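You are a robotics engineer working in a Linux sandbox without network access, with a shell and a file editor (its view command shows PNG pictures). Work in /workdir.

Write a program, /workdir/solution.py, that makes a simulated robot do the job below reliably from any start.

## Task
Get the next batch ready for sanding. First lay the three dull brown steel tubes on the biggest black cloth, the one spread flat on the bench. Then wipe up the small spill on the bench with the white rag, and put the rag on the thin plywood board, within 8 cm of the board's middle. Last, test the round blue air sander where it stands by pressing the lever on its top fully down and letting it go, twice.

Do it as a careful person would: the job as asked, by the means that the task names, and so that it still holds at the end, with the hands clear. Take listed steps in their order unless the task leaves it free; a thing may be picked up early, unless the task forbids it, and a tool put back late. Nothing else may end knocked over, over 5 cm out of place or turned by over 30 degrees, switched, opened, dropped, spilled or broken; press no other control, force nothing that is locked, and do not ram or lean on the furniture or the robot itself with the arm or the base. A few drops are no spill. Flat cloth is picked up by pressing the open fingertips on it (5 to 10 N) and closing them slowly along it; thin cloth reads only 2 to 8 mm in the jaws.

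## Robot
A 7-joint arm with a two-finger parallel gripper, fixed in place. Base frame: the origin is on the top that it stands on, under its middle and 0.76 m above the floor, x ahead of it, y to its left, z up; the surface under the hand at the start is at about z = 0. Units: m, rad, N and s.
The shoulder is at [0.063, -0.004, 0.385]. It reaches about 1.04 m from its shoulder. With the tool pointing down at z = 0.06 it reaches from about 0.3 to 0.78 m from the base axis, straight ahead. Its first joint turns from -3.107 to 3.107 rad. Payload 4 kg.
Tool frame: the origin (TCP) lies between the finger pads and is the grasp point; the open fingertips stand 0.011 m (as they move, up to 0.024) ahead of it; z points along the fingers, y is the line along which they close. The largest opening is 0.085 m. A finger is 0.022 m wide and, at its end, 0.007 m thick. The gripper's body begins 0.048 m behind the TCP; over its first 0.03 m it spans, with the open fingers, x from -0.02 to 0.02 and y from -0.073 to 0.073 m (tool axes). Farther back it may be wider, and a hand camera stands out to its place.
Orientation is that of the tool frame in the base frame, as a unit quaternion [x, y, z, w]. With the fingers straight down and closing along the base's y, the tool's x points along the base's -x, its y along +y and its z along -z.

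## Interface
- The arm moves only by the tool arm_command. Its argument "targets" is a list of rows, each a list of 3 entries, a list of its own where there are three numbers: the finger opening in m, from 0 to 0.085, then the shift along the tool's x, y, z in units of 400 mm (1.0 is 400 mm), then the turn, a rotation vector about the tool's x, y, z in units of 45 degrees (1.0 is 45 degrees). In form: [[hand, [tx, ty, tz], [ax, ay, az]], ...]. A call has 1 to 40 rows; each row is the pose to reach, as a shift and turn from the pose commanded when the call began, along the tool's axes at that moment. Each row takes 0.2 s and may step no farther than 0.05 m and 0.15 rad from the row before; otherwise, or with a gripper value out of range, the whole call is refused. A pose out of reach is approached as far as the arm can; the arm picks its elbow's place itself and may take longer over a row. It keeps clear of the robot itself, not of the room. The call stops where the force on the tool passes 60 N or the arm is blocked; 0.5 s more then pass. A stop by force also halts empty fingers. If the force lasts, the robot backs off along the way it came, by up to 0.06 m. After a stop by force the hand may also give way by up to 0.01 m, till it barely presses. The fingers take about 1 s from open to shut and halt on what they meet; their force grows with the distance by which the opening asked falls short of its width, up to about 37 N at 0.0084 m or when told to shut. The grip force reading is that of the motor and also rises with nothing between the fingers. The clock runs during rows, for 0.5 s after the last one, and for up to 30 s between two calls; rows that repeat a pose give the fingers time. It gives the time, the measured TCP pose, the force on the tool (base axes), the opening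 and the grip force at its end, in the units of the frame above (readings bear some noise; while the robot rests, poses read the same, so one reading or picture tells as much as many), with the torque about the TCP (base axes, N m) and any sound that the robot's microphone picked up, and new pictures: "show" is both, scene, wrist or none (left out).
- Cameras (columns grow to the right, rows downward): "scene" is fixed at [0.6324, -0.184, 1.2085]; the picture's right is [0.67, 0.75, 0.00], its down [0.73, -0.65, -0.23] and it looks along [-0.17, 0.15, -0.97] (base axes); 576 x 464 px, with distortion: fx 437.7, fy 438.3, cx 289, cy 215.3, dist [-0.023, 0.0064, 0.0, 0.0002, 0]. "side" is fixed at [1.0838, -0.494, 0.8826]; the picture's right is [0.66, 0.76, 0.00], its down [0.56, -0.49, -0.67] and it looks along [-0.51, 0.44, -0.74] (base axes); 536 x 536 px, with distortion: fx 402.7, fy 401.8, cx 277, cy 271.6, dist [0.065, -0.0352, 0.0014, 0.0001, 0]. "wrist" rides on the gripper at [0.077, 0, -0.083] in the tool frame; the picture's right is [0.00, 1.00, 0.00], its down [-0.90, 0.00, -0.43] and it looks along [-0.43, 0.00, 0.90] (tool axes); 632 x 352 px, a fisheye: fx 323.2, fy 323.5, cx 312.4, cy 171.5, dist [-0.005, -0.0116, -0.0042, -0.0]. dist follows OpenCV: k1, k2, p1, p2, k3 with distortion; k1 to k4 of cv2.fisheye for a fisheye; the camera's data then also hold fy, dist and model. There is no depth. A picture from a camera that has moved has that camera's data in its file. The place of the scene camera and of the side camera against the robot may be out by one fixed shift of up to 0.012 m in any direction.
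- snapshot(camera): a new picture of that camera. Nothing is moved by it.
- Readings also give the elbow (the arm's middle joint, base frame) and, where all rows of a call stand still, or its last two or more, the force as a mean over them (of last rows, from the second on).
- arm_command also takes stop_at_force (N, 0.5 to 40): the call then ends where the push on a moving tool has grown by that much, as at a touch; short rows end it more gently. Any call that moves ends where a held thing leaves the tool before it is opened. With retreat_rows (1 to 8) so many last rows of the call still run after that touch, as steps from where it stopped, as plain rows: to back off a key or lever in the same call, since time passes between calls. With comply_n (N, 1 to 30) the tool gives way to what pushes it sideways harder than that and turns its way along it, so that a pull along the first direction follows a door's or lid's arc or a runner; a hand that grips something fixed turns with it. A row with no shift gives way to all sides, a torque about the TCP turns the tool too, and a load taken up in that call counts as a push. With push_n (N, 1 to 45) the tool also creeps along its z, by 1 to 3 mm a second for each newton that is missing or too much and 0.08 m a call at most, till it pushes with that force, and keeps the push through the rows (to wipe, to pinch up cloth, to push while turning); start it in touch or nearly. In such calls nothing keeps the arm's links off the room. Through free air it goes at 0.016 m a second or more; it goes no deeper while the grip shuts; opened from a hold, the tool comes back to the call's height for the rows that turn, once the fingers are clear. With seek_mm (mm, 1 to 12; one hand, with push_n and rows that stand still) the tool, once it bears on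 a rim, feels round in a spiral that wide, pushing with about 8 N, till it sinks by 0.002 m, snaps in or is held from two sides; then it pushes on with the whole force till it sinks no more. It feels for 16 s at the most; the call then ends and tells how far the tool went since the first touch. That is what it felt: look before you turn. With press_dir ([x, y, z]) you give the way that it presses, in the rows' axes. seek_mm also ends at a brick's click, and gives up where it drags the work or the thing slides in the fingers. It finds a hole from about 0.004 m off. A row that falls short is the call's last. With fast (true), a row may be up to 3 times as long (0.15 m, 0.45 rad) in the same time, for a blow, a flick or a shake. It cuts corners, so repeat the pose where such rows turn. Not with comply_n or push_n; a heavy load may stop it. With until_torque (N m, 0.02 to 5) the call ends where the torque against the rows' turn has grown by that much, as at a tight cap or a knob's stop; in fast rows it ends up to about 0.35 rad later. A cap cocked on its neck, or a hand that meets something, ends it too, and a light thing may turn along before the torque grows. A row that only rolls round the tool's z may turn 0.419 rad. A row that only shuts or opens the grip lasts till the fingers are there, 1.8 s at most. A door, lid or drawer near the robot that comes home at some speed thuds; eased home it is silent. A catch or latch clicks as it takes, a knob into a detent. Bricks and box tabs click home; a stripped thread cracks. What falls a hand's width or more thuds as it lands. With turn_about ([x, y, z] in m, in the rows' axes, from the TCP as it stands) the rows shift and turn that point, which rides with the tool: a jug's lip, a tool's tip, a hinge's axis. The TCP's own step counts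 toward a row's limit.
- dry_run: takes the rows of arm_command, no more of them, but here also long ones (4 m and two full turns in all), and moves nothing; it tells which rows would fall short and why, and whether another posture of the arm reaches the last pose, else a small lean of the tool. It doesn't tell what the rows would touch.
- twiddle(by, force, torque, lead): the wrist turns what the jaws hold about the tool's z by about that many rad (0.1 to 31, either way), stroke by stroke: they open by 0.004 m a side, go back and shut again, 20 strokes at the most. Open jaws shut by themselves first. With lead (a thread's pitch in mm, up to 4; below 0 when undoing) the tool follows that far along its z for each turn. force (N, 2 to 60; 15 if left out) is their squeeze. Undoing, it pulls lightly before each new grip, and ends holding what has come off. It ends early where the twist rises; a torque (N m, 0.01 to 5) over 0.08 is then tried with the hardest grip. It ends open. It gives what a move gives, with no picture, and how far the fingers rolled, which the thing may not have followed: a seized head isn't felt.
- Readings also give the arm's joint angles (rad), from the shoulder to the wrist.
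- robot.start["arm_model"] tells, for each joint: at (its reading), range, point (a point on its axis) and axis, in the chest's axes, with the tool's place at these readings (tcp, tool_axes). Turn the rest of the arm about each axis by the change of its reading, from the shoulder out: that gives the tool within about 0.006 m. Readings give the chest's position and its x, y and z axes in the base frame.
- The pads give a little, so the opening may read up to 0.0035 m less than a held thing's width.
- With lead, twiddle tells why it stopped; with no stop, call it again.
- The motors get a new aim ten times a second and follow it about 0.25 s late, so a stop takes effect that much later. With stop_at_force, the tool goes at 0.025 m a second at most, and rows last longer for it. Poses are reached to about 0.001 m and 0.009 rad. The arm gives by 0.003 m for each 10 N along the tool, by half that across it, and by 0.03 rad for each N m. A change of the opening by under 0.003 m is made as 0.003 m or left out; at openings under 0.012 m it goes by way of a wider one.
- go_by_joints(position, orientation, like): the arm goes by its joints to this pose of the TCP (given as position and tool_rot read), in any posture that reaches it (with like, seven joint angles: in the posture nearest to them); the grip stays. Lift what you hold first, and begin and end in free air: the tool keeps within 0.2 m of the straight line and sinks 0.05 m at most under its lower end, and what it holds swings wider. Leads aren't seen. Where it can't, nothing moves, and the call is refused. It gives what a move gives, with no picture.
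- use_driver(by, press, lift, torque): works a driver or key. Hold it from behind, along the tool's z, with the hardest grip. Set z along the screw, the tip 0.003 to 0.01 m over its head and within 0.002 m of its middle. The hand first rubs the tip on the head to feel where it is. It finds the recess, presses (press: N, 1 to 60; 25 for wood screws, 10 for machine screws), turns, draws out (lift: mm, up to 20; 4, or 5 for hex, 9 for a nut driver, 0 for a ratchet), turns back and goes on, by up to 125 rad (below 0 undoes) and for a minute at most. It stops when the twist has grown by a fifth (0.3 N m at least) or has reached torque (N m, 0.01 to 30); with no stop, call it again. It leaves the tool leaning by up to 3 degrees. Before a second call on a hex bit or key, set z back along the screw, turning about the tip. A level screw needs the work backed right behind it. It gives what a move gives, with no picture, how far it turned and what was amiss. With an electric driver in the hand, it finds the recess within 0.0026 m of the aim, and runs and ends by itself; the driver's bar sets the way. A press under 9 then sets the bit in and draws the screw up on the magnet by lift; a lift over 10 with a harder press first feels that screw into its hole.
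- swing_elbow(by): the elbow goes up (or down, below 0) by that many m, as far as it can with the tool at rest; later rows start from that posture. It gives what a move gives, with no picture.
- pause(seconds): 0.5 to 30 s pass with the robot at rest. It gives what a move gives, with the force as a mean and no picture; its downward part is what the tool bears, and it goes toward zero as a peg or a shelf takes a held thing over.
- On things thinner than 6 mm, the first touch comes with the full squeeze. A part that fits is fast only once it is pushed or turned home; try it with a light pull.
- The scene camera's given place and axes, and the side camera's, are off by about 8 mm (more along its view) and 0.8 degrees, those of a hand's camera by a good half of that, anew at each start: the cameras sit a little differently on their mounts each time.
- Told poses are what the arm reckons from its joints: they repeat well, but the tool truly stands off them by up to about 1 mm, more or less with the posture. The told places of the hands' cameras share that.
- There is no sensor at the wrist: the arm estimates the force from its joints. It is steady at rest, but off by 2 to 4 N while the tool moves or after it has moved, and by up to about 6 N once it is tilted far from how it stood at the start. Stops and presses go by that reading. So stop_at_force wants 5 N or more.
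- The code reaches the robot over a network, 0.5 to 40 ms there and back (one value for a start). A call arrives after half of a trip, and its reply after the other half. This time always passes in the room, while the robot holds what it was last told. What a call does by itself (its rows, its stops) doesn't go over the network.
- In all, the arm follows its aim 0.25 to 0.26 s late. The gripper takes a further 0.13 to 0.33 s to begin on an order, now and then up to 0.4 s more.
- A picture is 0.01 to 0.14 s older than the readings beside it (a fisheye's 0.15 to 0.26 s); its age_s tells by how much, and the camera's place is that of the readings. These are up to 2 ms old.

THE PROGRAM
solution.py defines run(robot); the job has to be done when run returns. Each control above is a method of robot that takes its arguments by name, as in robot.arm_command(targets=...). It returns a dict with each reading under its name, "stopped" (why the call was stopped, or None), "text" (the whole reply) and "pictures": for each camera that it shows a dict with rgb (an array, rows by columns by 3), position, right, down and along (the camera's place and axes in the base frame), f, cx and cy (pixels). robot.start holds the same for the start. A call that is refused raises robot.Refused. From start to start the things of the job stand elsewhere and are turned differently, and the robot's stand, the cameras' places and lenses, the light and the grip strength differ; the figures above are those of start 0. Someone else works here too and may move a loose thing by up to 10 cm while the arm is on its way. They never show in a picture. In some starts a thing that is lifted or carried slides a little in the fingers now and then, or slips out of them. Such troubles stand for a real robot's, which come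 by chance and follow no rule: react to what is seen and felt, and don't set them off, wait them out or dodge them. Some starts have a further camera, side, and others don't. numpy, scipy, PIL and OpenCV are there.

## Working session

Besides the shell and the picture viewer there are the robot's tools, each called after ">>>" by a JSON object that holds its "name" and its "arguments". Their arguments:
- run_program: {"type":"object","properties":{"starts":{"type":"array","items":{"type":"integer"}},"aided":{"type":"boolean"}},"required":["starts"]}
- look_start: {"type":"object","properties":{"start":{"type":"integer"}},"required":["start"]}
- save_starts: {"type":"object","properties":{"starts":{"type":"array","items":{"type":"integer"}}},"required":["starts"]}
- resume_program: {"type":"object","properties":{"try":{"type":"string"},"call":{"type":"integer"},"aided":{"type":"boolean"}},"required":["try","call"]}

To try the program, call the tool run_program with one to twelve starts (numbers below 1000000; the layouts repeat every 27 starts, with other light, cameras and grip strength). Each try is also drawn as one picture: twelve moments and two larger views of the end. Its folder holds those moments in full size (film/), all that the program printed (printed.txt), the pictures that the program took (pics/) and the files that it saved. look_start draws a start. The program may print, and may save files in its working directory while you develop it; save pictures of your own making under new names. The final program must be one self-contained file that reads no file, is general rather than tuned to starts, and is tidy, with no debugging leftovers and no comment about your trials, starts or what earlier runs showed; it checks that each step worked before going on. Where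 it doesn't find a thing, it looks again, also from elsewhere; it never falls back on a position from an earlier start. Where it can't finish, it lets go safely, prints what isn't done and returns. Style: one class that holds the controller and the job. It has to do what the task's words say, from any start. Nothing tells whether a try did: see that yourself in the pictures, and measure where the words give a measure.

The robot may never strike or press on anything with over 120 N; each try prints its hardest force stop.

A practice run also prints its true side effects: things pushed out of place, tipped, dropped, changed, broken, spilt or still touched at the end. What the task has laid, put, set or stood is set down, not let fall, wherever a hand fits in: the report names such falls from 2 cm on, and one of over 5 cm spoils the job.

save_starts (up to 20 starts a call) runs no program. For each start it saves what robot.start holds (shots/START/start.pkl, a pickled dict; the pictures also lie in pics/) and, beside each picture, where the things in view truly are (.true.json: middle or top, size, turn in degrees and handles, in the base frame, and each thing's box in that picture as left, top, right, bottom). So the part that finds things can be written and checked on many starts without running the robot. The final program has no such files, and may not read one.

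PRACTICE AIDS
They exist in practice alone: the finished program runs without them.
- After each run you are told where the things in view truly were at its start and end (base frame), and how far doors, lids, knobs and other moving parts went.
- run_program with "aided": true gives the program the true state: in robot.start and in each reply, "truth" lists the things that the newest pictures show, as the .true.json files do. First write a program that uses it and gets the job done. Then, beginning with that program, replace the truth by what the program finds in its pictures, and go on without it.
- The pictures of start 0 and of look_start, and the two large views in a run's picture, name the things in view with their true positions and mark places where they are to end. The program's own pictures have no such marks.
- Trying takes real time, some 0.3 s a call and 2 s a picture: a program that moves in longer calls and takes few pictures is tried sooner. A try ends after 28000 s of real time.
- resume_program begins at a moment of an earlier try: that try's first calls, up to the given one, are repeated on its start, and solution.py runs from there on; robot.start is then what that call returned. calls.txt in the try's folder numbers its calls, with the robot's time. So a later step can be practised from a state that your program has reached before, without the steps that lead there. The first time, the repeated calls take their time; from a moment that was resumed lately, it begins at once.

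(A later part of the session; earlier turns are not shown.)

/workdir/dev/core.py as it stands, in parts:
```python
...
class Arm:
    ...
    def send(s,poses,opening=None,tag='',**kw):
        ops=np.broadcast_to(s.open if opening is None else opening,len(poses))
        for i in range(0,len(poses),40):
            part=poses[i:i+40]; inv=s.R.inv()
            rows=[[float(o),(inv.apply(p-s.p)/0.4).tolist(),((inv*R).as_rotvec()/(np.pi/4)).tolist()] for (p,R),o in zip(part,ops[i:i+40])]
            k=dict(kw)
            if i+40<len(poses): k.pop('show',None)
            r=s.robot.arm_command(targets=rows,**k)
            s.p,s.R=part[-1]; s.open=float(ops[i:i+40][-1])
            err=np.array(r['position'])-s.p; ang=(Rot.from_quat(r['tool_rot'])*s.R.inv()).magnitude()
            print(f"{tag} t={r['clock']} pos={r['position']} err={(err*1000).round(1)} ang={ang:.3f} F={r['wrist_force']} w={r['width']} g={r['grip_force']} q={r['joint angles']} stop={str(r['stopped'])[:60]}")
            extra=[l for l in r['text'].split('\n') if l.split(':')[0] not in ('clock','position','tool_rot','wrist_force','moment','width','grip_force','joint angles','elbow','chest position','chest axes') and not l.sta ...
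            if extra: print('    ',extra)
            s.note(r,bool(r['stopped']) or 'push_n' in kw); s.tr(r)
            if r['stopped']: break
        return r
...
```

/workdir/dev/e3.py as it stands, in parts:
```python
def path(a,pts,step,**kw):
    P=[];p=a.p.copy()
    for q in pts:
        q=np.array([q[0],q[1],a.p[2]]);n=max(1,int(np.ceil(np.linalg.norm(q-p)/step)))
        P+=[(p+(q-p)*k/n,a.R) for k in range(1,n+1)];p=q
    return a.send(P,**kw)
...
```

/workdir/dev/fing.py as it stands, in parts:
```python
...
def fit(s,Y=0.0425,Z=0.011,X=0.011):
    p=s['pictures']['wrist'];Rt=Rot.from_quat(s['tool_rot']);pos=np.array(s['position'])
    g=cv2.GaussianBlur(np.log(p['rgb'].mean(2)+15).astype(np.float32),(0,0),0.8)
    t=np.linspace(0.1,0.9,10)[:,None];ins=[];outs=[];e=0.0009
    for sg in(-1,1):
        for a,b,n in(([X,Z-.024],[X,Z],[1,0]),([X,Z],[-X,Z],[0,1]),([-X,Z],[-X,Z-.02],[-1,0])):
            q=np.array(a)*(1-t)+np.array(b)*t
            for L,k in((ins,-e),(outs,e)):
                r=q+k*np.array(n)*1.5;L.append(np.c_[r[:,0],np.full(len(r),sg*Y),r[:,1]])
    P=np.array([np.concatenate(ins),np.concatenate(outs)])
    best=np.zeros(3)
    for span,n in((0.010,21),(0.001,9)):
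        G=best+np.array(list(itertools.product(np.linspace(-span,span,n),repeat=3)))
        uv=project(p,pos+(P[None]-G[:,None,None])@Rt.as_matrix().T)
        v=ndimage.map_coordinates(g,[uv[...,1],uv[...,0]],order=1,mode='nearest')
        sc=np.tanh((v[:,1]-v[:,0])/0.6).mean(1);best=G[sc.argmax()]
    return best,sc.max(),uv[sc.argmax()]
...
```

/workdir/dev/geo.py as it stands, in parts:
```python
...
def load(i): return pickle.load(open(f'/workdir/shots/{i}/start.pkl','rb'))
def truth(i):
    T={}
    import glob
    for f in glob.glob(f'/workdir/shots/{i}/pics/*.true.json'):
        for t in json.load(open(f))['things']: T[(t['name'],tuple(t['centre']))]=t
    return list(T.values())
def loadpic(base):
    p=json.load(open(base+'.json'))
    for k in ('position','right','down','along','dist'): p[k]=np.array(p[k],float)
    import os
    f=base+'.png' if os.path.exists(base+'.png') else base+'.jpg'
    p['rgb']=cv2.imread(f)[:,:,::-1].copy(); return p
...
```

View /workdir/view/a.jpg

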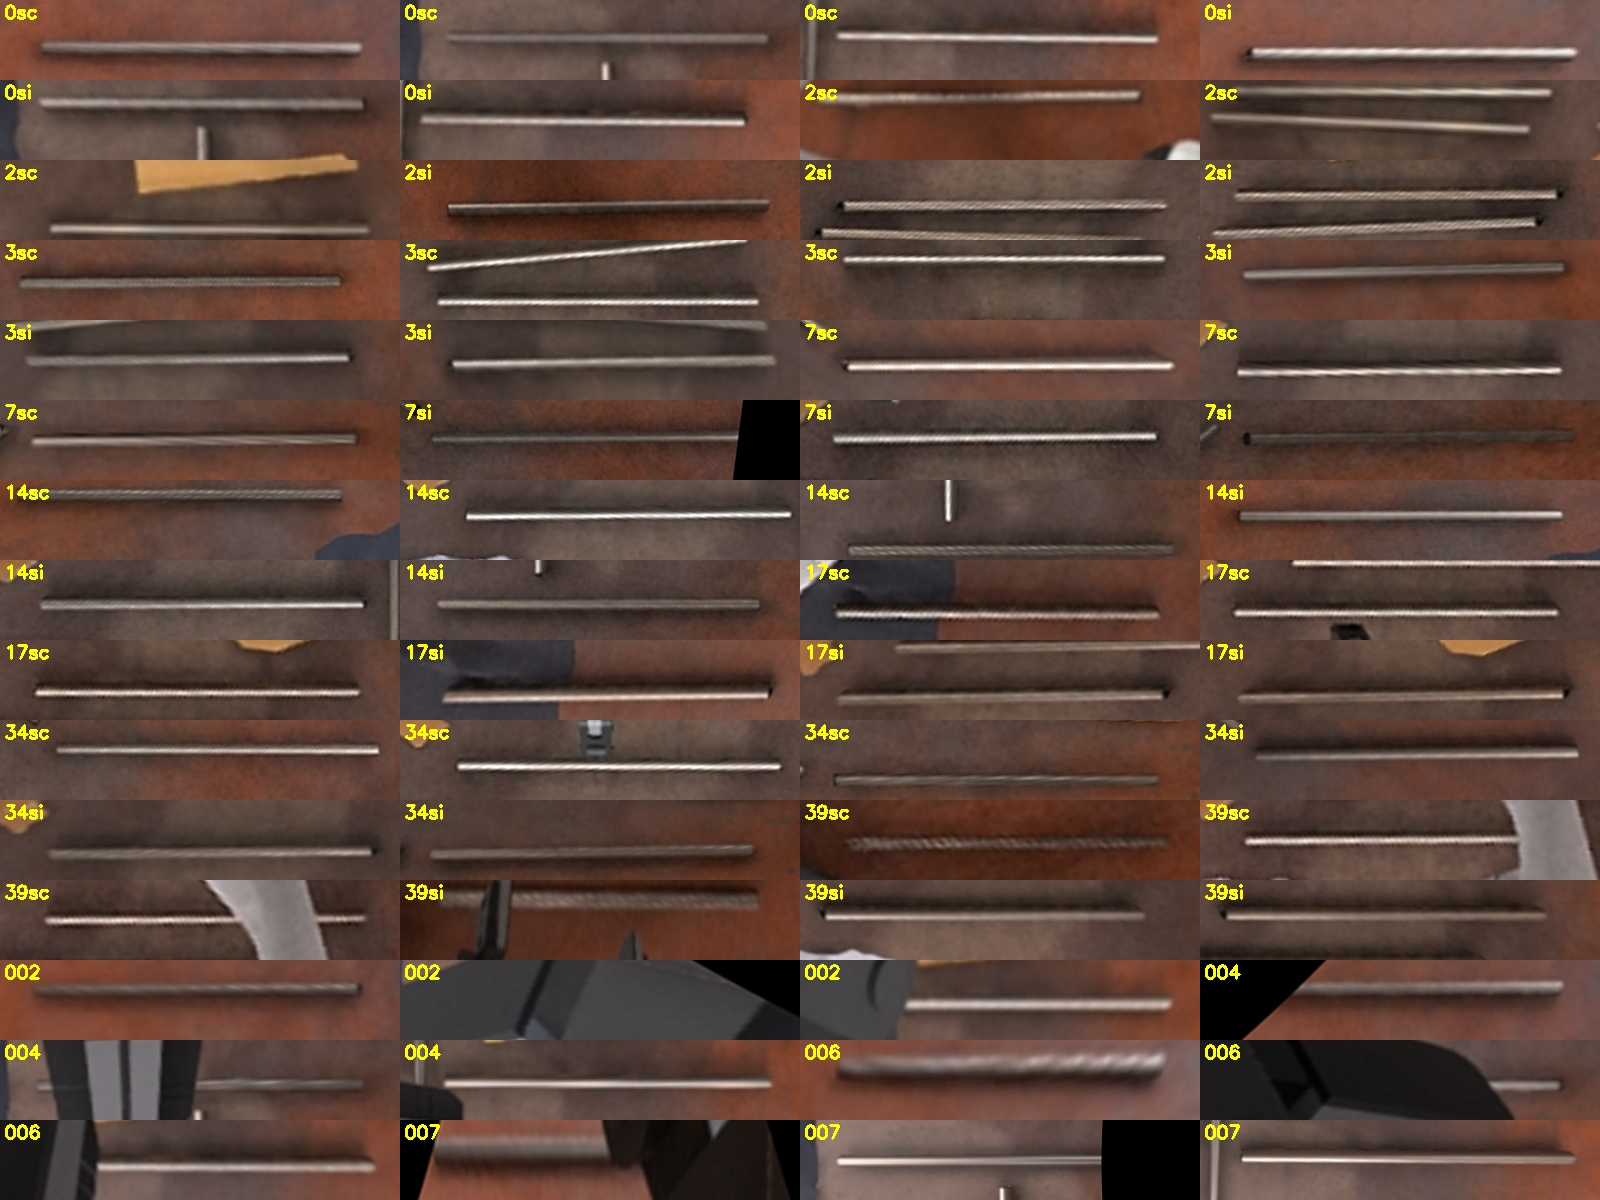

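```bash
cd /workdir; mkdir -p dev/parts; cat > dev/parts/a_head.py <<'E'
"""Gets a sanding bench ready: tubes onto the cloth, spill wiped, rag onto the board, sander tested."""

import itertools

import cv2
import numpy as np
from scipy import ndimage, optimize
from scipy.spatial.transform import Rotation

UP = np.array([0.0, 0.0, 1.0])
DOWN = Rotation.from_rotvec([np.pi, 0.0, 0.0])

# The robot, in its base frame.
SHOULDER = np.array([0.06, 0.0, 0.385])
UPPER_ARM, FOREARM, HAND_LENGTH = 0.4209, 0.3144, 0.3095
WRIST_RANGE = (0.255, 0.728)
PLATE = np.array([[-0.10, -0.125, 0.065], [0.122, 0.225, 0.102]])
FOOT, FOOT_RADIUS = np.array([0.0, 0.0]), 0.125
MAST = np.array([-0.06, 0.17])
WIDE_OPEN = 0.085
FINGER_WIDTH, FINGER_THICKNESS = 0.022, 0.007

# The things of the job.
TUBE_COUNT = 3
TUBE_LENGTH, TUBE_RADIUS = 0.32, 0.0065
BOARD_TOP = 0.009
SANDER_SKIRT_HEIGHT = 0.035
LEVER_PAD_HEIGHT, LEVER_TRAVEL = 0.113, 0.014

# The map of the bench: a grid of cells seen from above.
CELL = 0.004
MAP_ORIGIN = np.array([-0.40, -1.12])
MAP_SHAPE = (420, 560)


class BenchJob:
    """The arm's controller, its sight and the job."""

    def __init__(self, robot):
        self.robot = robot
        self.reading = robot.start
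        self.pos = np.array(robot.start["position"], float)
        self.rot = Rotation.from_quat(robot.start["tool_rot"])
        self.opening = WIDE_OPEN
        self.camera_shift = {name: np.zeros(3) for name in robot.start["pictures"]}
        self.grid = MAP_ORIGIN + CELL * np.moveaxis(np.indices(MAP_SHAPE), 0, -1)
        self.cloth = np.zeros(MAP_SHAPE, bool)
        self.clutter = np.zeros(MAP_SHAPE, bool)
        self.things = {}
        self.tubes = []

    # ------------------------------------------------------------------ geometry

    @staticmethod
    def at_height(xy, z):
        xy = np.asarray(xy, float)[..., :2]
        return np.concatenate([xy, np.full(xy.shape[:-1] + (1,), z)], axis=-1)

    @staticmethod
    def heading(angle):
        return np.stack([np.cos(angle), np.sin(angle)], axis=-1)

    @staticmethod
    def angle_of(vector):
        return np.arctan2(vector[..., 1], vector[..., 0])

    @staticmethod
    def wrap(angle, period=2 * np.pi):
        return (angle + period / 2) % period - period / 2

    @staticmethod
    def combinations(*values):
        return [axis.ravel() for axis in np.meshgrid(*values, indexing="ij")]

    @staticmethod
    def lookup(layer, points):
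        """The values of a map layer at these places."""
        cells = (np.asarray(points)[..., :2] - MAP_ORIGIN) / CELL
        values = ndimage.map_coordinates(np.asarray(layer, np.float32), cells.reshape(-1, 2).T,
                                         order=1, mode="nearest")
        return values.reshape(cells.shape[:-1])

    @staticmethod
    def distance_to(mask):
        """A map layer of the distance to the nearest marked cell, up to 1 m."""
        cells = cv2.distanceTransform((~mask).astype(np.uint8), cv2.DIST_L2, 5)
        return np.minimum(cells * CELL, 1.0)

    def grown(self, mask, margin):
        return self.distance_to(mask) <= margin

    def without_specks(self, mask, radius):
        return self.grown(~self.grown(~mask, radius), radius)

    def without_gaps(self, mask, radius):
        return ~self.without_specks(~mask, radius)

    @staticmethod
    def hull(mask):
        filled = np.zeros(mask.shape, np.uint8)
        if mask.any():
            cv2.fillConvexPoly(filled, cv2.convexHull(cv2.findNonZero(mask.astype(np.uint8))), 1)
        return filled > 0

    @staticmethod
    def patches(mask, least, most, cell=CELL):
        """The connected parts of a mask whose area lies in this range."""
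        count, labels, stats, _ = cv2.connectedComponentsWithStats(mask.astype(np.uint8))
        return [labels == k for k in range(1, count)
                if least <= stats[k, cv2.CC_STAT_AREA] * cell ** 2 <= most]

    def along_tube(self, centre, angle, count=17):
        steps = np.linspace(-0.5, 0.5, count)[:, None] * TUBE_LENGTH
        return np.asarray(centre)[..., None, :] + steps * self.heading(angle)[..., None, :]

    def distance_to_tube(self, points, tube):
        """How far these places are from a tube's axis."""
        axis = self.heading(tube["angle"])
        offset = np.asarray(points)[..., :2] - tube["centre"]
        along = np.clip(offset @ axis, -TUBE_LENGTH / 2, TUBE_LENGTH / 2)
        return np.linalg.norm(offset - along[..., None] * axis, axis=-1)

E
cat > dev/parts/b_cam.py <<'E'
    # ------------------------------------------------------------------ cameras

    @staticmethod
    def project(view, points):
        """The pixels at which a view shows these points; far outside for those it can't show."""
        offset = np.asarray(points, float) - view["position"]
        x, y, z = offset @ view["right"], offset @ view["down"], offset @ view["along"]
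        k = view.get("dist", np.zeros(5))
        if view.get("model") == "fisheye":
            radius = np.hypot(x, y) + 1e-12
            angle = np.arctan2(radius, z)
            t = angle * angle
            scale = angle * (1 + t * (k[0] + t * (k[1] + t * (k[2] + t * k[3])))) / radius
            u, v, ahead = x * scale, y * scale, angle < 1.4
        else:
            a, b = x / np.maximum(z, 1e-3), y / np.maximum(z, 1e-3)
            t = np.minimum(a * a + b * b, 1.5)
            scale = 1 + t * (k[0] + t * (k[1] + t * k[4]))
            u = a * scale + 2 * k[2] * a * b + k[3] * (t + 2 * a * a)
            v = b * scale + 2 * k[3] * a * b + k[2] * (t + 2 * b * b)
            ahead = z > 0.05
        pixels = np.stack([view["f"] * u + view["cx"],
                           view.get("fy", view["f"]) * v + view["cy"]], axis=-1)
        return np.where(ahead[..., None], pixels, -9999.0).astype(np.float32)

    def joint_places(self):
        """Where the arm's joints are now."""
        model = self.robot.start["arm_model"]
        points, axes = np.array(model["point"], float), np.array(model["axis"], float)
        for k, turn in enumerate(np.subtract(self.reading["joint angles"], model["at"])):
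            rotation = Rotation.from_rotvec(axes[k] * turn)
            points[k:] = points[k] + rotation.apply(points[k:] - points[k])
            axes[k:] = rotation.apply(axes[k:])
        return points + self.reading["chest position"]

    def robot_cover(self, view):
        """The pixels of a view that the robot itself may hide."""
        cover = np.zeros(view["rgb"].shape[:2], np.uint8)
        pos, rot = self.measured_pose()

        def box(corners, place=lambda points: points):
            points = np.stack(self.combinations(*np.linspace(*corners, 4).T), axis=-1)
            pixels = self.project(view, place(points))
            pixels = pixels[pixels[:, 0] > -9000].astype(np.int32)
            if len(pixels):
                cv2.fillConvexPoly(cover, cv2.convexHull(pixels), 1)

        def rod(start, end, radius):
            points = np.linspace(start, end, 24)
            for point, pixel in zip(points, self.project(view, points)):
                offset = point - view["position"]
                depth = np.linalg.norm(offset) if view["name"] == "wrist" else offset @ view["along"]
                if pixel[0] > -9000:
                    cv2.circle(cover, pixel.astype(int).tolist(), int(view["f"] * radius / depth), 1, -1)

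        box(PLATE + [[-0.015, -0.015, 0.0], [0.015, 0.015, 0.0]])
        rod(self.at_height(FOOT, 0.0), self.at_height(FOOT, 0.02), FOOT_RADIUS - 0.02)
        rod(self.at_height(MAST, 0.1), self.at_height(MAST, 1.0), 0.05)
        rod(self.at_height(SHOULDER, 0.1), SHOULDER, 0.07)
        if view["name"] == "wrist":
            gap, tip = self.reading["width"] / 2, self.tip_ahead(self.reading["width"])
            for side in ([1, 1, 1], [1, -1, 1]):
                for corners in ([[-0.014, gap - 0.003, tip - 0.05], [0.014, gap + 0.016, tip + 0.002]],
                                [[-0.02, min(gap, 0.025), -0.065], [0.022, gap + 0.036, tip - 0.036]],
                                [[-0.02, 0.03, -0.075], [0.018, 0.075, -0.045]]):
                    box(np.multiply(corners, side), lambda points: pos + rot.apply(points))
            rows, columns = np.indices(cover.shape)
            cover[np.hypot(columns - view["cx"], rows - view["cy"]) > view["f"]] = 1
        else:
            joints = self.joint_places()
            rod(joints[1], joints[3], 0.10)
            rod(joints[3], joints[5], 0.10)
            rod(joints[5], pos + rot.apply([0, 0, -0.04]), 0.09)
            rod(pos + rot.apply([0.08, -0.06, -0.1]), pos + rot.apply([0.08, 0.06, -0.1]), 0.05)
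        return cover > 0

    def as_view(self, name, picture):
        """A picture with its camera's place corrected, its colours and what the robot hides."""
        view = dict(picture, name=name)
        shift = self.camera_shift[name]
        view["position"] = picture["position"] + (self.rot.apply(shift) if name == "wrist" else shift)
        view["lab"] = cv2.cvtColor(picture["rgb"].astype(np.float32) / 255, cv2.COLOR_RGB2Lab)
        view["free"] = (~self.robot_cover(view)).astype(np.uint8)
        return view

    def sample(self, view, places, z):
        """The Lab colours that a view shows at a grid of places, and whether it shows them."""
        pixels = self.project(view, self.at_height(places, z))
        lab = cv2.remap(view["lab"], pixels, None, cv2.INTER_LINEAR, borderMode=cv2.BORDER_REPLICATE)
        seen = cv2.remap(view["free"], pixels, None, cv2.INTER_NEAREST) > 0
        slant = np.linalg.norm(places - view["position"][:2], axis=-1) / (view["position"][2] - z)
        return lab, seen & (slant < 1.8)

    def from_above(self, view):
        """A view laid on the map: lightness, redness, yellowness and the cells that it shows."""
        if "map" not in view:
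            lab, seen = self.sample(view, self.grid, 0.006)
            view["map"] = (*cv2.split(cv2.GaussianBlur(lab, (0, 0), 0.7)), seen)
        return view["map"]

    def sharpness(self, view, places):
        """A weight for what a view shows of these places: more for near and steep sight."""
        distance = np.linalg.norm(self.at_height(places, 0.0) - view["position"], axis=-1)
        return (view["f"] / 400) ** 2 * view["position"][2] / distance ** 3

    def calibrate_hand_camera(self, pictures):
        """Finds how the hand camera sits on its mount from the outline of the open finger pads."""
        shade = np.mean([np.log(picture["rgb"].mean(axis=2) + 15) for picture in pictures], axis=0)
        shade = cv2.GaussianBlur(shade, (0, 0), 0.8)
        x, y, z = FINGER_WIDTH / 2, WIDE_OPEN / 2, self.tip_ahead(WIDE_OPEN)
        edges = (([x, y + 0.0013, z - 0.024], [x, y + 0.0013, z], [1, 0, 0]),
                 ([x, y, z], [-x, y, z], [0, 0, 1]),
                 ([-x, y, z], [-x, y, z - 0.02], [-1, 0, 0]))
        pairs = np.array([[(np.linspace(start, end, 12)[1:-1] + reach * np.array(outward)) * [1, side, 1]
                           for start, end, outward in edges for side in (-1, 1)]
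                          for reach in (-0.0014, 0.0014)]).reshape(2, -1, 3)
        pos, rot = self.measured_pose()
        best = np.zeros(3)
        for span, count in ((0.0132, 23), (0.001, 9)):
            shifts = best + np.stack(self.combinations(*[np.linspace(-span, span, count)] * 3), axis=-1)
            pixels = self.project(pictures[-1], pos + (pairs - shifts[:, None, None]) @ rot.as_matrix().T)
            values = ndimage.map_coordinates(shade, [pixels[..., 1], pixels[..., 0]], order=1, mode="nearest")
            best = shifts[np.tanh((values[:, 1] - values[:, 0]) / 0.6).mean(axis=1).argmax()]
        self.camera_shift["wrist"] = best

    def calibrate_fixed_camera(self, name, views):
        """Shifts a fixed camera till its views of the bench agree with the hand camera's."""
        def mosaic(camera):
            chosen = [view for view in views if view["name"] == camera]
            weights = [self.from_above(view)[3] * self.sharpness(view, self.grid) ** 2 for view in chosen]
            total = np.sum(weights, axis=0)
            yellow = sum(weight * self.from_above(view)[2] for weight, view in zip(weights, chosen))
            yellow = yellow / np.maximum(total, 1e-9)
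            detail = cv2.GaussianBlur(yellow, (0, 0), 1.5) - cv2.GaussianBlur(yellow, (0, 0), 4)
            return (detail * ~self.grown(total == 0, 0.03)).astype(np.float32)

        reach = 14
        match = cv2.matchTemplate(mosaic("wrist"), mosaic(name)[reach:-reach, reach:-reach], cv2.TM_CCORR_NORMED)
        if match.max() > 0.15:
            shift = self.at_height((np.array(np.unravel_index(match.argmax(), match.shape)) - reach) * CELL, 0.0)
            self.camera_shift[name] += shift
            for view in views:
                if view["name"] == name:
                    view["position"] = view["position"] + shift
                    del view["map"]

E
cat > dev/parts/c_find.py <<'E'
    # ------------------------------------------------------------------ finding things

    def colours(self, view):
        """The cells of a view that are pale, and those that have the colour of wood."""
        light, red, yellow, seen = self.from_above(view)
        bench = seen & (red > 4) & (yellow < 1.4 * red + 2) & (yellow > 0)
        level = np.median(light[bench]) if bench.sum() > 300 else 33.0
        bright = seen & (light > 1.2 * level + 5)
        pale = bright & (light > 1.25 * level + 9) & (np.abs(red) < 9) & (yellow > -17) & (yellow < 20)
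        wood = bright & (yellow >= 20) & (yellow > 1.6 * red)
        return pale, wood

    def describe(self, view, mask):
        """A patch of a view as a thing: its middle, its area and how well it is seen."""
        rim = self.grown(mask, 0.02) & ~self.grown(mask, 0.008)
        centre = self.grid[mask].mean(axis=0)
        whole = self.from_above(view)[3][rim].mean()
        return {"centre": centre, "mask": mask, "rim": rim, "whole": whole, "area": mask.sum() * CELL ** 2,
                "radius": self.distance_to(~mask).max(),
                "score": whole ** 4 * np.sqrt(self.sharpness(view, centre))}

    def boards_in(self, view):
        """Broad patches of wood."""
        wood = self.without_specks(self.without_gaps(self.colours(view)[1], 0.006), 0.02)
        cores = self.patches(~self.grown(~wood, 0.052), 0.001, 0.03)
        return [self.describe(view, wood & self.grown(core, 0.078)) for core in cores]

    def rags_in(self, view):
        """Pale patches of a rag's size that lie on the bench and aren't striped like a pile of tubes."""
        light, _, _, seen = self.from_above(view)
        pale = ndimage.binary_fill_holes(self.without_gaps(self.colours(view)[0], 0.006))
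        slopes = np.stack(np.gradient(light), axis=-1)
        found = []
        for mask in self.patches(self.without_specks(pale, 0.012), 0.014, 0.07):
            rag = self.describe(view, mask)
            inner = slopes[~self.grown(~mask, 0.012)]
            weak, strong = np.linalg.eigvalsh(inner.T @ inner)
            if strong < 5 * weak and rag["whole"] > 0.55 and rag["radius"] > 0.035:
                found.append(rag)
        return found

    def spills_in(self, view):
        """Small, smooth, orange-brown patches that stand alone on the bench."""
        light, red, yellow, seen = self.from_above(view)
        pale, wood = self.colours(view)
        found = []
        for mask in self.patches(self.without_specks(self.without_gaps(wood, 0.009), 0.007), 0.0007, 0.007):
            spill = self.describe(view, mask)
            inner = mask & wood
            hue = np.median(red[inner]) / np.median(yellow[inner])
            alone = 1 - (pale | wood)[spill["rim"]].mean()
            on_bench = (red[spill["rim"]] > 2).mean()
            if 0.33 < hue < 0.62 and alone > 0.7 and on_bench > 0.75 and spill["whole"] > 0.8 \
                    and spill["area"] < 9 * spill["radius"] ** 2:
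                spill["score"] *= np.interp(hue, [0.33, 0.43], [0.2, 1.0]) * np.interp(spill["area"], [0.004, 0.007], [1.0, 0.1])
                found.append(spill)
        return found

    def sanders_in(self, view):
        """Strongly blue patches of the size of the sander's skirt."""
        lab, seen = self.sample(view, self.grid, SANDER_SKIRT_HEIGHT)
        light, red, yellow = cv2.split(cv2.GaussianBlur(lab, (0, 0), 0.7))
        blue = seen & (yellow < -17) & (red < -0.35 * yellow) & (light > 18) & (light < 75)
        found = []
        for patch in self.patches(self.grown(self.without_specks(blue, 0.004), 0.02), 0.004, 0.04):
            sander = self.describe(view, self.hull(patch & blue))
            if 0.002 < sander["area"] < 0.02:
                sander["score"] *= np.interp(-np.median(yellow[patch & blue]), [18, 26], [0.1, 1.0])
                found.append(sander)
        return found

    def find(self, name, views, near=None):
        """The best sighting of a thing at the place on which most views agree, or None."""
        detect = {"board": self.boards_in, "rag": self.rags_in,
                  "spill": self.spills_in, "sander": self.sanders_in}[name]
        centre, radius = (SHOULDER[:2], 1.05) if near is None else (near, 0.22)
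        sightings = [thing for view in views for thing in detect(view)
                     if np.linalg.norm(thing["centre"] - centre) < radius]
        if not sightings:
            return None
        self.things[name] = max(sightings, key=lambda thing: thing["score"] + sum(
            other["score"] for other in sightings if np.linalg.norm(other["centre"] - thing["centre"]) < 0.05))
        return self.things[name]

    def vote(self, views, masks):
        """The cells that are marked in most of the views that show them."""
        weights = [self.from_above(view)[3] * self.sharpness(view, self.grid) for view in views]
        return sum(weight * (mask - 0.5) for weight, mask in zip(weights, masks)) > 0

    def find_cloth(self, views):
        """The broadest stretch of even blue-black on the bench; no cells if there is none."""
        smooth = [[cv2.medianBlur(cv2.blur(layer, (3, 3)), 5) for layer in self.from_above(view)[:3]] for view in views]
        seen = [self.from_above(view)[3] for view in views]
        for limit in np.arange(-7.0, 2.5, 1.0):
            dark = self.vote(views, [(light < 50) & (np.abs(red) < 7) & (yellow < limit) for light, red, yellow in smooth])
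            depth = self.distance_to(~self.without_gaps(dark, 0.016))
            if depth.max() > 0.14:
                break
        else:
            return np.zeros(MAP_SHAPE, bool)
        middle = self.grown(depth == depth.max(), 0.12)
        voters, masks = [], []
        for view, (light, red, yellow), shown in zip(views, smooth, seen):
            if shown[middle].mean() > 0.25:
                level, tint, cast = (np.median(layer[middle & shown]) for layer in (light, red, yellow))
                voters.append(view)
                masks.append((light > 0.55 * level) & (light < 1.45 * level) & (np.abs(red - tint) < 2.5)
                             & (np.abs(yellow - cast) < 2.8))
        cloth = self.without_specks(self.without_gaps(self.without_specks(self.vote(voters, masks), 0.008), 0.016), 0.04)
        return max(self.patches(cloth, 0.0, 9.0), key=lambda patch: patch[middle].sum(), default=cloth)

    def find_clutter(self, views):
        """Everything that is to be left alone and kept clear of."""
        clutter = self.vote(views, [self.without_gaps(np.logical_or(*self.colours(view)), 0.006) for view in views])
        for name in ("board", "rag", "spill"):
            clutter &= ~self.grown(self.mask_of(name), 0.016)
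        return self.without_specks(clutter, 0.016) | self.grown(self.mask_of("sander"), 0.02)

    def mask_of(self, name):
        return self.things[name]["mask"] if name in self.things else np.zeros(MAP_SHAPE, bool)

    def trace_tube(self, view, centre, angle, slack=0.006):
        """Follows a light core between dark edges near this line; a tube, if it has a tube's length."""
        along, across = np.arange(-0.36, 0.361, 0.002), np.arange(-0.04, 0.0405, 0.001)
        length, middle = round(TUBE_LENGTH / 0.002), len(across) // 2
        for attempt in range(3):
            axis, normal = self.heading(angle), self.heading(angle + np.pi / 2)
            lab, seen = self.sample(view, centre + along[:, None, None] * axis + across[:, None] * normal, TUBE_RADIUS)
            shade = cv2.blur(np.log(lab[..., 0] + 8), (3, 7))
            edges = ndimage.minimum_filter1d(shade, 4, axis=1)
            band = ndimage.uniform_filter1d(shade, 11, axis=1)
            core = shade - np.maximum(np.roll(edges, 6, axis=1), np.roll(edges, -7, axis=1))
            against_pale = np.minimum(np.roll(band, 14, axis=1), np.roll(band, -14, axis=1)) - band - 0.2
            against_pale[np.minimum(np.roll(band, 14, axis=1), np.roll(band, -14, axis=1)) < np.log(56)] = 0
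            strength = np.maximum(core, against_pale) * seen
            if attempt == 2:
                break
            offsets, slopes = self.combinations(*((np.arange(-slack, slack + 1e-4, 0.001), np.arange(-0.08, 0.081, 0.008))
                                                  if attempt == 0 else
                                                  (np.arange(-0.002, 0.0021, 0.0005), np.arange(-0.014, 0.015, 0.002))))
            rows = np.flatnonzero(np.abs(along) < (0.24 if attempt == 0 else TUBE_LENGTH / 2))[::3]
            columns = middle + (offsets[:, None] + slopes[:, None] * along[rows]) / 0.001
            level = ndimage.gaussian_filter1d(np.sqrt(np.clip(strength, 0, 1)), 1.5, axis=1)
            best = ndimage.map_coordinates(level, np.broadcast_arrays(rows, columns), order=1).sum(axis=1).argmax()
            line = np.clip(np.round(middle + (offsets[best] + slopes[best] * along) / 0.001), 0, 2 * middle).astype(int)
            rows = np.arange(len(along))
            evidence = (np.clip(strength[rows, line] / 0.16, 0, 1) - 0.5) * seen[rows, line]
            slide = along[(np.convolve(evidence, np.ones(length), "same") - np.abs(along)).argmax()]
            centre = centre + slide * axis + (offsets[best] + slopes[best] * slide) * normal
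            angle += np.arctan(slopes[best])
        present, shown = strength[:, middle - 2:middle + 3].max(axis=1) > 0.08, seen[:, middle]
        body = shown & (np.abs(along) < TUBE_LENGTH / 2 - 0.006)
        if body.sum() < 0.3 * length or present[body].mean() < 0.85:
            return None
        ends = [shown & (np.abs(side * along - TUBE_LENGTH / 2 - 0.04) < 0.028) for side in (-1, 1)]
        overrun = [present[end].mean() for end in ends if end.sum() > 4]
        light, red, yellow = np.median(lab[body, middle], axis=0)
        return {"centre": centre, "angle": angle, "shown": body.sum() / length, "ends": sum(o < 0.5 for o in overrun),
                "over": max(overrun, default=0), "colour": (light, red, yellow), "fill": present[body].mean(),
                "strength": np.median(strength[body, middle]), "sharp": self.sharpness(view, centre)}

    def tubes_in(self, view):
        """The dull tubes that a view shows."""
        shown = self.grid[self.from_above(view)[3]]
        if not len(shown):
            return []
        cell = 0.0025
        places = np.stack(np.meshgrid(*(np.arange(low, high, cell) for low, high in zip(shown.min(0), shown.max(0))),
                                      indexing="ij"), axis=-1)
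        lab, seen = self.sample(view, places, TUBE_RADIUS)
        shade = np.clip(110 * np.log((lab[..., 0] + 8) / 12), 0, 255).astype(np.uint8)
        lines = cv2.createLineSegmentDetector().detect(shade)[0]
        lines = [] if lines is None else places[0, 0] + cell * lines.reshape(-1, 2, 2)[..., ::-1]
        allowed = self.from_above(view)[3] & ~self.grown(self.clutter, 0.012)
        tubes, tried = [], []
        for start, end in sorted(lines, key=lambda line: -np.linalg.norm(line[1] - line[0])):
            points = np.linspace(start, end, 7)
            if np.linalg.norm(end - start) < 0.06:
                break
            if self.lookup(allowed, points).mean() < 0.6 \
                    or any(self.distance_to_tube(points, tube).max() < 0.012 for tube in tubes):
                continue
            tube = self.trace_tube(view, points[3], self.angle_of(end - start), slack=0.009)
            if tube and not any(self.same_tube(tube, other, 0.008) for other in tubes):
                tubes.append(tube)
        return tubes

    def same_tube(self, tube, other, tolerance):
        return np.median(self.distance_to_tube(self.along_tube(tube["centre"], tube["angle"]), other)) < tolerance

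    def measured_pose(self):
        return np.array(self.reading["position"], float), Rotation.from_quat(self.reading["tool_rot"])

    @staticmethod
    def tip_ahead(opening):
        """How far the fingertips stand ahead of the TCP: they swing on links as they close."""
        return np.sqrt(0.0572 ** 2 - (opening / 2 - 0.006) ** 2) - 0.033
E
cat > dev/off.py <<'E'
import sys,glob,types; sys.path.insert(0,'/workdir/dev')
from geo import *; from mont import mont
np.set_printoptions(suppress=True,linewidth=170,precision=3)
src=''.join(open(f).read() for f in sorted(glob.glob('/workdir/dev/parts/*.py')))
open('/workdir/dev/main.py','w').write(src)
import main; from main import *
def job_for(i):
    s=load(i); j=BenchJob(types.SimpleNamespace(start=s)); j.calibrate_hand_camera([s['pictures']['wrist']])
    return j,[j.as_view(n,p) for n,p in s['pictures'].items()]
def show(j,v):
    L,a,b,seen=j.from_above(v); im=(cv2.cvtColor(cv2.merge([L,a,b]),cv2.COLOR_Lab2BGR)*255).clip(0,255).astype(np.uint8)
    im[~seen]=im[~seen]//3+np.array([0,50,0],np.uint8); return im
def outline(im,m,col): cv2.drawContours(im,cv2.findContours(m.astype(np.uint8),cv2.RETR_LIST,cv2.CHAIN_APPROX_SIMPLE)[0],-1,col,1)
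def px(p): return tuple(((np.array(p[:2])-MAP_ORIGIN)/CELL)[::-1].round().astype(int).tolist())
E
cat > dev/t1.py <<'E'
from off import *
import time
SH=[]
for i in map(int,sys.argv[1:]):
    j,V=job_for(i);B=bench(i);T=truth(i);t0=time.time();SH.append(j.camera_shift['wrist'])
    tr=dict(board=[t['centre'] for t in T if t['name'].startswith('ply')][0],rag=B([.3,.115,0]),spill=B([.337,-.078,0]),sander=B([.18,-.26,0]))
    out=f'{i}: '
    for n,det in dict(board=j.boards_in,rag=j.rags_in,spill=j.spills_in,sander=j.sanders_in).items():
        out+=n+' '
        for v in V:
            for t in det(v):
                e=np.linalg.norm(t['centre']-tr[n][:2])
                out+=f"{v['name'][:2]}{e*1000:.0f} " if e<0.06 else f"!!{v['name'][:2]}{t['centre'].round(2)}s{t['score']:.2f} "
        j.find(n,V)
    j.cloth=j.find_cloth(V);j.clutter=j.find_clutter(V)
    out+=f"cloth {j.cloth.sum()*CELL**2:.3f} {np.linalg.norm(j.grid[j.cloth].mean(0)-B([.44,.32,0])[:2]):.3f} t={time.time()-t0:.1f}"
    print(out)
print(np.mean(SH,0)*1000,np.std(SH,0)*1000)
E
cd dev; python3 t1.py $(seq 0 39)
```

```text
0: board sc5 si11 rag sc14 wr43 si13 spill !!sc[ 0.35 -0.25]s0.04 sc13 !!sc[0.62 0.67]s0.64 wr11 si22 !!si[0.61 0.68]s0.47 sander sc18 si12 cloth 0.227 0.042 t=0.5
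1: board sc13 wr12 si6 rag sc24 wr49 si7 spill si14 sander si24 cloth 0.264 0.100 t=0.5
2: board sc50 wr5 si2 rag sc25 wr9 si11 spill sc26 wr2 si7 sander sc48 cloth 0.231 0.040 t=0.5
3: board wr14 si9 rag sc15 !!wr[0.38 0.11]s0.16 si2 spill si17 sander si23 cloth 0.231 0.035 t=0.5
4: board sc10 si6 rag sc8 wr57 si13 spill sc17 !!sc[0.61 0.68]s0.46 wr8 si19 sander sc20 si12 cloth 0.228 0.035 t=0.5
5: board sc2 si2 rag sc3 wr9 !!si[ 0.06 -0.73]s0.05 si4 spill !!sc[ 0.44 -0.18]s0.09 sc14 wr12 si13 sander sc25 wr34 si29 cloth 0.223 0.031 t=0.5
6: board wr14 rag sc16 !!si[-0.08 -1.01]s0.24 si15 spill si3 sander si25 cloth 0.225 0.025 t=0.5
7: board sc7 wr12 si16 rag !!sc[0.36 0.08]s0.13 si5 spill sc12 sander sc32 cloth 0.235 0.049 t=0.4
8: board sc28 wr9 si4 rag sc26 wr56 si2 spill sc36 !!sc[0.65 0.66]s0.73 !!si[ 0.37 -0.23]s0.17 si15 !!si[0.67 0.67]s0.51 sander si9 cloth 0.222 0.046 t=0.5
9: board sc11 wr8 si16 rag !!sc[0.22 0.11]s0.07 si11 spill !!sc[ 0.34 -0.24]s0.37 sc16 !!sc[0.63 0.68]s0.56 si12 !!si[0.63 0.67]s0.94 sander sc26 si40 cloth 0.302 0.155 t=0.5
10: board wr7 si25 rag sc30 !!wr[0.43 0.11]s0.33 si15 spill sc21 !!si[ 0.41 -0.24]s0.04 si16 sander sc27 si27 cloth 0.212 0.019 t=0.5
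11: board sc31 wr11 si23 rag sc37 si22 spill sc26 si12 sander sc56 si39 cloth 0.222 0.019 t=0.5
12: board wr7 si3 rag sc37 wr7 spill wr6 si11 !!si[ 0.71 -0.03]s0.09 sander wr27 si28 cloth 0.222 0.053 t=0.5
13: board sc16 si20 rag sc9 !!wr[0.44 0.07]s0.33 si11 spill sc7 wr12 si19 sander sc20 si33 cloth 0.224 0.023 t=0.5
14: board sc17 wr7 si10 rag sc35 wr15 si11 spill sc20 wr10 si1 sander sc34 si36 cloth 0.223 0.015 t=0.5
15: board wr15 rag sc39 si13 !!si[ 0.96 -1.09]s0.19 !!si[ 1.   -0.83]s0.22 spill sc36 si9 sander sc34 si34 cloth 0.242 0.051 t=0.4
16: board sc22 wr8 si11 rag sc20 wr4 si8 spill sc9 wr16 si5 sander sc39 wr28 si25 cloth 0.226 0.023 t=0.5
17: board sc10 si8 rag !!sc[ 0.46 -0.77]s0.07 !!wr[0.48 0.16]s0.53 si32 spill !!si[ 0.43 -0.17]s0.06 si15 sander !!sc[ 0.8  -0.84]s0.27 si49 cloth 0.236 0.029 t=0.5
18: board sc34 si16 rag !!sc[0.47 0.17]s0.22 !!sc[ 1.14 -0.77]s0.21 wr17 si23 spill !!sc[ 0.46 -0.17]s0.05 sc21 !!sc[0.74 0.75]s0.58 wr10 si13 sander sc52 wr38 si50 cloth 0.224 0.018 t=0.5
19: board sc22 wr22 si18 rag sc27 !!sc[ 1.14 -0.44]s0.10 wr8 si14 spill sc13 si23 !!si[ 0.71 -0.02]s0.05 sander sc31 si21 !!si[ 0.99 -0.1 ]s0.17 cloth 0.168 0.018 t=0.4
20: board sc12 wr8 si17 rag sc15 si22 spill sc21 wr7 !!si[0.16 0.8 ]s0.49 si17 sander wr24 si45 cloth 0.213 0.034 t=0.5
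21: board sc14 wr3 si20 rag !!sc[0.72 0.86]s0.07 wr5 si15 spill sc5 si18 !!si[ 0.7  -0.05]s0.09 sander sc18 si7 cloth 0.142 0.018 t=0.5
22: board sc29 wr9 si15 rag sc56 wr6 si19 spill sc29 wr9 si10 sander sc58 wr39 si45 cloth 0.333 0.595 t=0.5
23: board sc7 wr13 si1 rag sc15 spill !!sc[ 0.34 -0.22]s0.07 sc18 !!wr[0.62 0.68]s0.93 si11 sander sc30 si33 cloth 0.209 0.025 t=0.5
24: board sc10 si2 rag sc7 !!wr[0.38 0.09]s0.29 !!wr[ 0.58 -0.87]s0.23 si14 spill sc8 !!sc[0.63 0.68]s0.33 wr9 si4 sander sc21 cloth 0.224 0.029 t=0.4
25: board sc12 wr11 si13 rag sc37 si12 spill sc20 si3 sander sc7 si40 cloth 0.224 0.023 t=0.4
26: board sc7 wr13 si7 rag sc29 !!wr[0.38 0.11]s0.47 si12 spill sc14 !!sc[0.64 0.7 ]s0.31 si5 sander sc47 si18 cloth 0.151 0.092 t=0.5
27: board sc9 wr14 si13 rag sc18 !!si[ 0.16 -0.94]s0.06 si23 spill si22 sander si12 cloth 0.221 0.026 t=0.5
28: board sc24 si22 rag sc21 wr12 si31 spill !!sc[ 0.43 -0.24]s0.09 sc31 wr7 !!si[ 0.46 -0.23]s0.08 si19 sander sc19 si42 cloth 0.239 0.066 t=0.5
29: board sc21 wr9 si17 rag !!sc[ 1.2  -0.39]s0.13 wr7 !!wr[0.72 0.68]s0.28 si31 spill wr2 si1 sander wr39 si25 cloth 0.133 0.032 t=0.4
30: board sc20 wr42 si16 rag sc11 !!sc[ 0.32 -0.82]s0.21 si17 spill sc19 !!wr[0.64 0.68]s1.05 !!si[ 0.36 -0.24]s0.11 si17 sander sc10 si37 cloth 0.166 0.065 t=0.5
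31: board sc22 si26 rag sc26 wr22 si33 spill sc12 wr9 si22 sander sc39 si56 cloth 0.224 0.009 t=0.5
32: board sc11 wr26 si37 rag sc14 wr25 !!wr[ 0.65 -0.8 ]s0.15 si43 spill sc2 !!sc[0.74 0.72]s0.71 wr13 si34 sander sc27 si49 cloth 0.235 0.012 t=0.5
33: board sc12 wr14 si20 rag sc8 !!sc[ 0.37 -0.89]s0.09 !!wr[0.39 0.08]s0.25 !!si[-0.07 -1.  ]s0.07 si17 spill sc21 wr7 si3 sander sc19 si34 cloth 0.275 0.123 t=0.5
34: board wr23 si6 rag sc25 !!si[0.36 0.14]s0.20 spill sander sc33 si52 cloth 0.228 0.016 t=0.4
35: board sc11 wr5 si16 rag sc46 !!wr[0.43 0.1 ]s0.44 si11 spill sc18 !!wr[0.67 0.68]s0.86 si19 sander sc2 !!sc[ 0.76 -1.06]s0.29 si18 cloth 0.207 0.014 t=0.5
36: board sc41 wr8 si12 rag sc18 !!wr[0.38 0.11]s0.18 si15 spill sc18 si7 sander sc41 si40 cloth 0.224 0.026 t=0.5
37: board sc33 wr12 si12 rag !!sc[0.41 0.09]s0.19 wr39 si14 spill sc17 !!sc[0.71 0.68]s0.36 wr8 si3 sander sc39 si20 cloth 0.193 0.037 t=0.5
38: board sc44 wr11 si16 rag sc39 si11 spill !!sc[0.66 0.66]s0.69 si4 sander !!sc[0.35 0.82]s0.06 si21 cloth 0.229 0.028 t=0.5
39: board wr6 si12 rag sc13 wr11 si17 spill sc3 !!sc[ 0.7 -0. ]s0.08 wr9 si30 !!si[ 0.7  -0.01]s0.10 sander sc26 !!sc[1.16 0.72]s0.20 cloth 0.210 0.039 t=0.5
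[-1.311  0.691 -0.125] [2.969 3.311 4.407]
```

```bash
cd /workdir/dev; cat > t2.py <<'E'
from off import *
import time
G=[];E=[]
for i in map(int,sys.argv[1:]):
    j,V=job_for(i);B=bench(i);T=[dict(centre=np.array(t['centre'][:2]),angle=np.radians(t['yaw'])) for t in truth(i) if t['name'].startswith('dull')]
    for n in('board','rag','sander'):j.find(n,V)
    j.clutter=j.find_clutter(V);t0=time.time()
    for v in V:
        D=j.tubes_in(v)
        for t in T:
            vis=j.lookup(j.from_above(v)[3],j.along_tube(t['centre'],t['angle'])).mean()
            if vis>0.55 and not any(j.same_tube(d,t,0.04) for d in D):print('miss',i,v['name'],t['centre'],round(vis,2))
        for d in D:
            t=min(T,key=lambda t:np.median(j.distance_to_tube(j.along_tube(d['centre'],d['angle']),t)))
            f=[d['shown'],d['ends'],d['over'],d['fill'],d['strength'],*d['colour']]
            if j.same_tube(d,t,0.045) and abs(j.wrap(d['angle']-t['angle'],np.pi))<0.1:
                G.append(f);e=d['centre']-t['centre']
                if v['name']=='wrist':E.append([e@j.heading(t['angle'])*1000,e@j.heading(t['angle']+np.pi/2)*1000,d['sharp']])
            else:print('false',i,v['name'],d['centre'].round(2),np.array(f).round(2))
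print(time.time()-t0,len(G));print(np.percentile(G,[0,2,10,50,90,98,100],axis=0).round(2));E=np.array(E);print(len(E),np.percentile(np.abs(E),[10,50,75,90,100],axis=0))
E
python3 t2.py $(seq 0 39) > /tmp/o.txt; grep -c false /tmp/o.txt; grep -v false /tmp/o.txt; grep false /tmp/o.txt | awk 'NR%3==0' | head -50
```

```text
260
miss 0 wrist [0.922 0.215] 0.55
miss 30 wrist [0.869 0.167] 0.76
1.3019216060638428 300
[[ 0.35  0.    0.    0.88  0.12 20.88 -0.03  0.31]
 [ 0.42  0.    0.    0.99  0.18 36.09  0.72  2.57]
 [ 0.69  1.    0.    1.    0.42 46.78  2.08  4.19]
 [ 0.96  2.    0.    1.    0.7  73.42  3.65  6.81]
 [ 0.96  2.    0.    1.    0.92 87.32  5.74 10.01]
 [ 0.96  2.    0.25  1.    1.04 94.98  7.16 12.33]
 [ 0.96  2.    0.71  1.    1.12 99.7   8.62 16.03]]
72 [[ 0.83   0.924  1.205]
 [ 3.689  2.868  2.342]
 [ 6.883  4.02   3.453]
 [ 9.975  4.908  4.622]
 [21.475  6.03   5.85 ]]
false 0 scene [0.33 0.71] [ 0.41  1.    0.    0.88  0.18 22.81 -0.19 -8.5 ]
false 0 side [ 0.87 -0.56] [ 0.34  1.    0.    1.    0.16 65.84  1.2  -1.62]
false 1 scene [ 0.3  -0.58] [ 0.93  1.    0.    0.95  0.26 49.14  3.41 40.57]
false 2 scene [ 0.8 -0.3] [ 0.96  0.    1.    1.    0.25 49.25  2.39  2.11]
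false 2 wrist [ 0.72 -0.39] [ 0.88  0.    0.    1.    0.22 56.14  3.5   1.74]
false 3 scene [ 0.76 -0.54] [ 0.71  1.    0.    0.86  0.66 63.68  2.65  2.57]
false 3 scene [ 0.6  -0.31] [ 0.39  1.    0.    0.87  0.38 42.83  2.44  2.15]
false 4 scene [ 1.22 -0.4 ] [ 0.57  1.    0.    1.    0.83 70.77  0.69 -1.63]
false 4 wrist [ 0.8  -0.51] [ 0.44  1.    0.    0.93  0.08 62.03  6.89 28.6 ]
false 5 scene [ 0.15 -0.4 ] [ 0.96  0.    1.    1.    0.24 40.97  4.85  4.81]
false 5 wrist [0.51 0.96] [ 0.36  1.    0.14  0.95  0.19 20.98 -0.24 -5.47]
false 5 side [0.15 0.24] [ 0.88  1.    0.11  1.    0.3  47.65  0.19 -1.31]
false 6 scene [ 0.48 -0.99] [ 0.96  1.    0.71  0.92  0.18 36.28  1.79  3.62]
false 6 side [0.1  0.11] [ 0.32  1.    0.    0.88  0.14 93.65  1.27 -4.18]
false 7 side [ 0.46 -0.94] [ 0.54  1.    0.    1.    0.37 44.71  0.99  0.91]
false 8 scene [ 1.25 -0.41] [ 0.67  1.    0.    0.86  0.86 67.12  2.1  -3.57]
false 8 side [ 0.1  -0.46] [ 0.86  1.    0.    0.92  0.16 38.83  6.65  4.41]
false 9 wrist [ 0.81 -0.33] [ 0.32  1.    0.    1.    0.33 31.93  2.63  1.18]
false 10 scene [0.28 0.46] [ 0.44  1.    0.07  0.87  0.54 97.19  1.66 -0.52]
false 10 side [ 0.24 -0.46] [ 0.69  1.    0.    1.    0.44 60.88  5.43 48.96]
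false 11 scene [ 0.2  -0.45] [ 0.75  1.    0.    1.    0.37 50.56  2.89 40.46]
false 12 scene [0.43 0.6 ] [ 0.38  1.    0.    1.    0.18 39.36 -8.05  0.69]
false 12 side [0.55 0.59] [ 0.57  1.    0.    1.    0.38 74.64  6.29  5.61]
false 12 side [1.13 0.19] [ 0.57  1.    0.    0.99  0.31 59.87 11.17 47.03]
false 13 scene [ 1.28 -0.42] [ 0.4   1.    0.    1.    0.72 76.52  0.9  -1.47]
false 13 scene [ 1.06 -0.63] [ 0.53  1.    0.    0.94  0.17 38.18 -4.52  2.96]
false 13 side [ 0.21 -0.57] [ 0.69  1.    0.    0.86  0.16 50.57  8.91 40.67]
false 14 scene [0.27 0.47] [ 0.91  1.    0.    0.93  0.17 51.03 -0.4  -5.29]
false 14 side [ 0.06 -0.41] [ 0.39  0.    1.    1.    0.21 34.09  4.15  3.24]
false 15 scene [ 1.2  -0.51] [  0.4    1.     0.     1.     0.18  46.91 -10.5    1.14]
false 15 side [0.07 0.2 ] [ 0.47  1.    0.    1.    0.21 47.14  2.13  1.31]
false 16 scene [0.17 0.05] [ 0.96  0.    1.    1.    0.27 44.01  3.5   3.12]
false 16 scene [ 0.3  -0.61] [ 0.96  2.    0.    0.85  0.25 50.36  9.2  41.93]
false 16 side [0.16 0.18] [ 0.96  1.    1.    1.    0.28 43.21  2.08  1.43]
false 17 scene [ 0.15 -0.33] [ 0.96  0.    1.    1.    0.27 45.76  4.54  5.29]
false 17 scene [ 1.33 -0.34] [ 0.63  1.    0.    0.91  0.7  57.7   2.76  1.28]
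false 17 side [ 0.16 -0.44] [ 0.66  1.    0.    0.92  0.15 33.63  5.72  6.77]
false 18 scene [ 1.35 -0.33] [ 0.38  1.    0.    1.    0.77 66.61  1.67  1.96]
false 18 side [ 0.5  -0.83] [ 0.46  1.    0.29  0.99  0.19 42.3   2.58  3.53]
false 19 scene [0.55 0.6 ] [ 0.5   1.    0.    1.    0.54 64.56  2.2  -0.34]
false 19 wrist [ 0.73 -0.37] [ 0.69  0.    1.    1.    0.19 51.53  1.82 -2.76]
false 19 side [0.57 0.6 ] [ 0.39  1.    0.    0.95  0.19 70.37  2.6  -1.14]
false 19 side [1.15 0.19] [ 0.61  1.    0.    1.    0.37 58.77  3.35 42.54]
false 20 scene [-0.02  0.85] [ 0.3   1.    0.    1.    0.31 26.08 -0.29 -7.22]
false 20 wrist [ 0.83 -0.47] [ 0.31  0.    0.5   0.9   0.23 44.23  7.08 38.19]
false 20 side [ 0.59 -0.43] [ 0.62  1.    0.    0.95  0.18 32.03  3.67  1.1 ]
false 21 scene [0.2  0.74] [ 0.51  1.    0.    1.    0.77 75.72  1.37 -0.79]
false 21 side [ 1.05 -0.09] [ 0.74  1.    0.    0.99  0.18 45.07  6.78  5.28]
false 22 scene [ 0.92 -0.19] [ 0.96  0.    1.    1.    0.21 39.51  2.94 -0.18]
false 22 wrist [ 0.62 -0.5 ] [ 0.93  1.    1.    1.    0.25 48.58  0.43 -1.08]
```

```bash
cd /workdir/dev; python3 - <<'E'
import re
s=open('parts/c_find.py').read()
a=s.index('        light, red, yellow = np.median(lab[body, middle], axis=0)'); b=s.index('    def tubes_in')
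s=s[:a]+'''        _, red, yellow = np.median(lab[body, middle], axis=0)
        sides = np.median(np.linalg.norm((lab[body, middle + 13] - lab[body, middle - 13]) * [0.5, 1, 1], axis=1))
        score = (body.sum() / length * (0.4 + 0.3 * len(overrun)) * (1 - 0.85 * np.mean(overrun or [0]))
                 * np.interp(yellow, [0.5, 4, 15, 22], [0, 1, 1, 0]) * np.interp(red, [-2, 1, 9, 14], [0, 1, 1, 0])
                 * np.interp(np.median(strength[body, middle]), [0.08, 0.35], [0.2, 1])
                 * np.interp(present[body].mean(), [0.85, 0.97], [0.3, 1]) * np.interp(sides, [4, 9], [1, 0.6]))
        if score < 0.15:
            return None
        return {"centre": centre, "angle": angle, "score": score, "weight": score ** 2 * self.sharpness(view, centre)}

'''+s[b:]
s=s.replace("tubes, tried = [], []","tubes = []")
s=s.replace("""            against_pale = np.minimum(np.roll(band, 14, axis=1), np.roll(band, -14, axis=1)) - band - 0.2
            against_pale[np.minimum(np.roll(band, 14, axis=1), np.roll(band, -14, axis=1)) < np.log(56)] = 0
""","""            ground = np.minimum(np.roll(band, 14, axis=1), np.roll(band, -14, axis=1))
            against_pale = (ground - band - 0.2) * (ground > np.log(56))
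""")
open('parts/c_find.py','w').write(s)
s=open('t2.py').read()
s=s.replace("f=[d['shown'],d['ends'],d['over'],d['fill'],d['strength'],*d['colour']]","f=[d['score']]")
open('t2.py','w').write(s)
E
python3 t2.py $(seq 0 39) > /tmp/o.txt; grep -c false /tmp/o.txt; grep -v false /tmp/o.txt | tr '\n' ' '; grep false /tmp/o.txt | sort -t'[' -k3 -r | head -22
```

```text
0
miss 0 wrist [0.922 0.215] 0.55 Traceback (most recent call last):
  File "/workdir/dev/t2.py", line 18, in <module>
    if v['name']=='wrist':E.append([e@j.heading(t['angle'])*1000,e@j.heading(t['angle']+np.pi/2)*1000,d['sharp']])
                                                                                                      ~^^^^^^^^^
KeyError: 'sharp'
```

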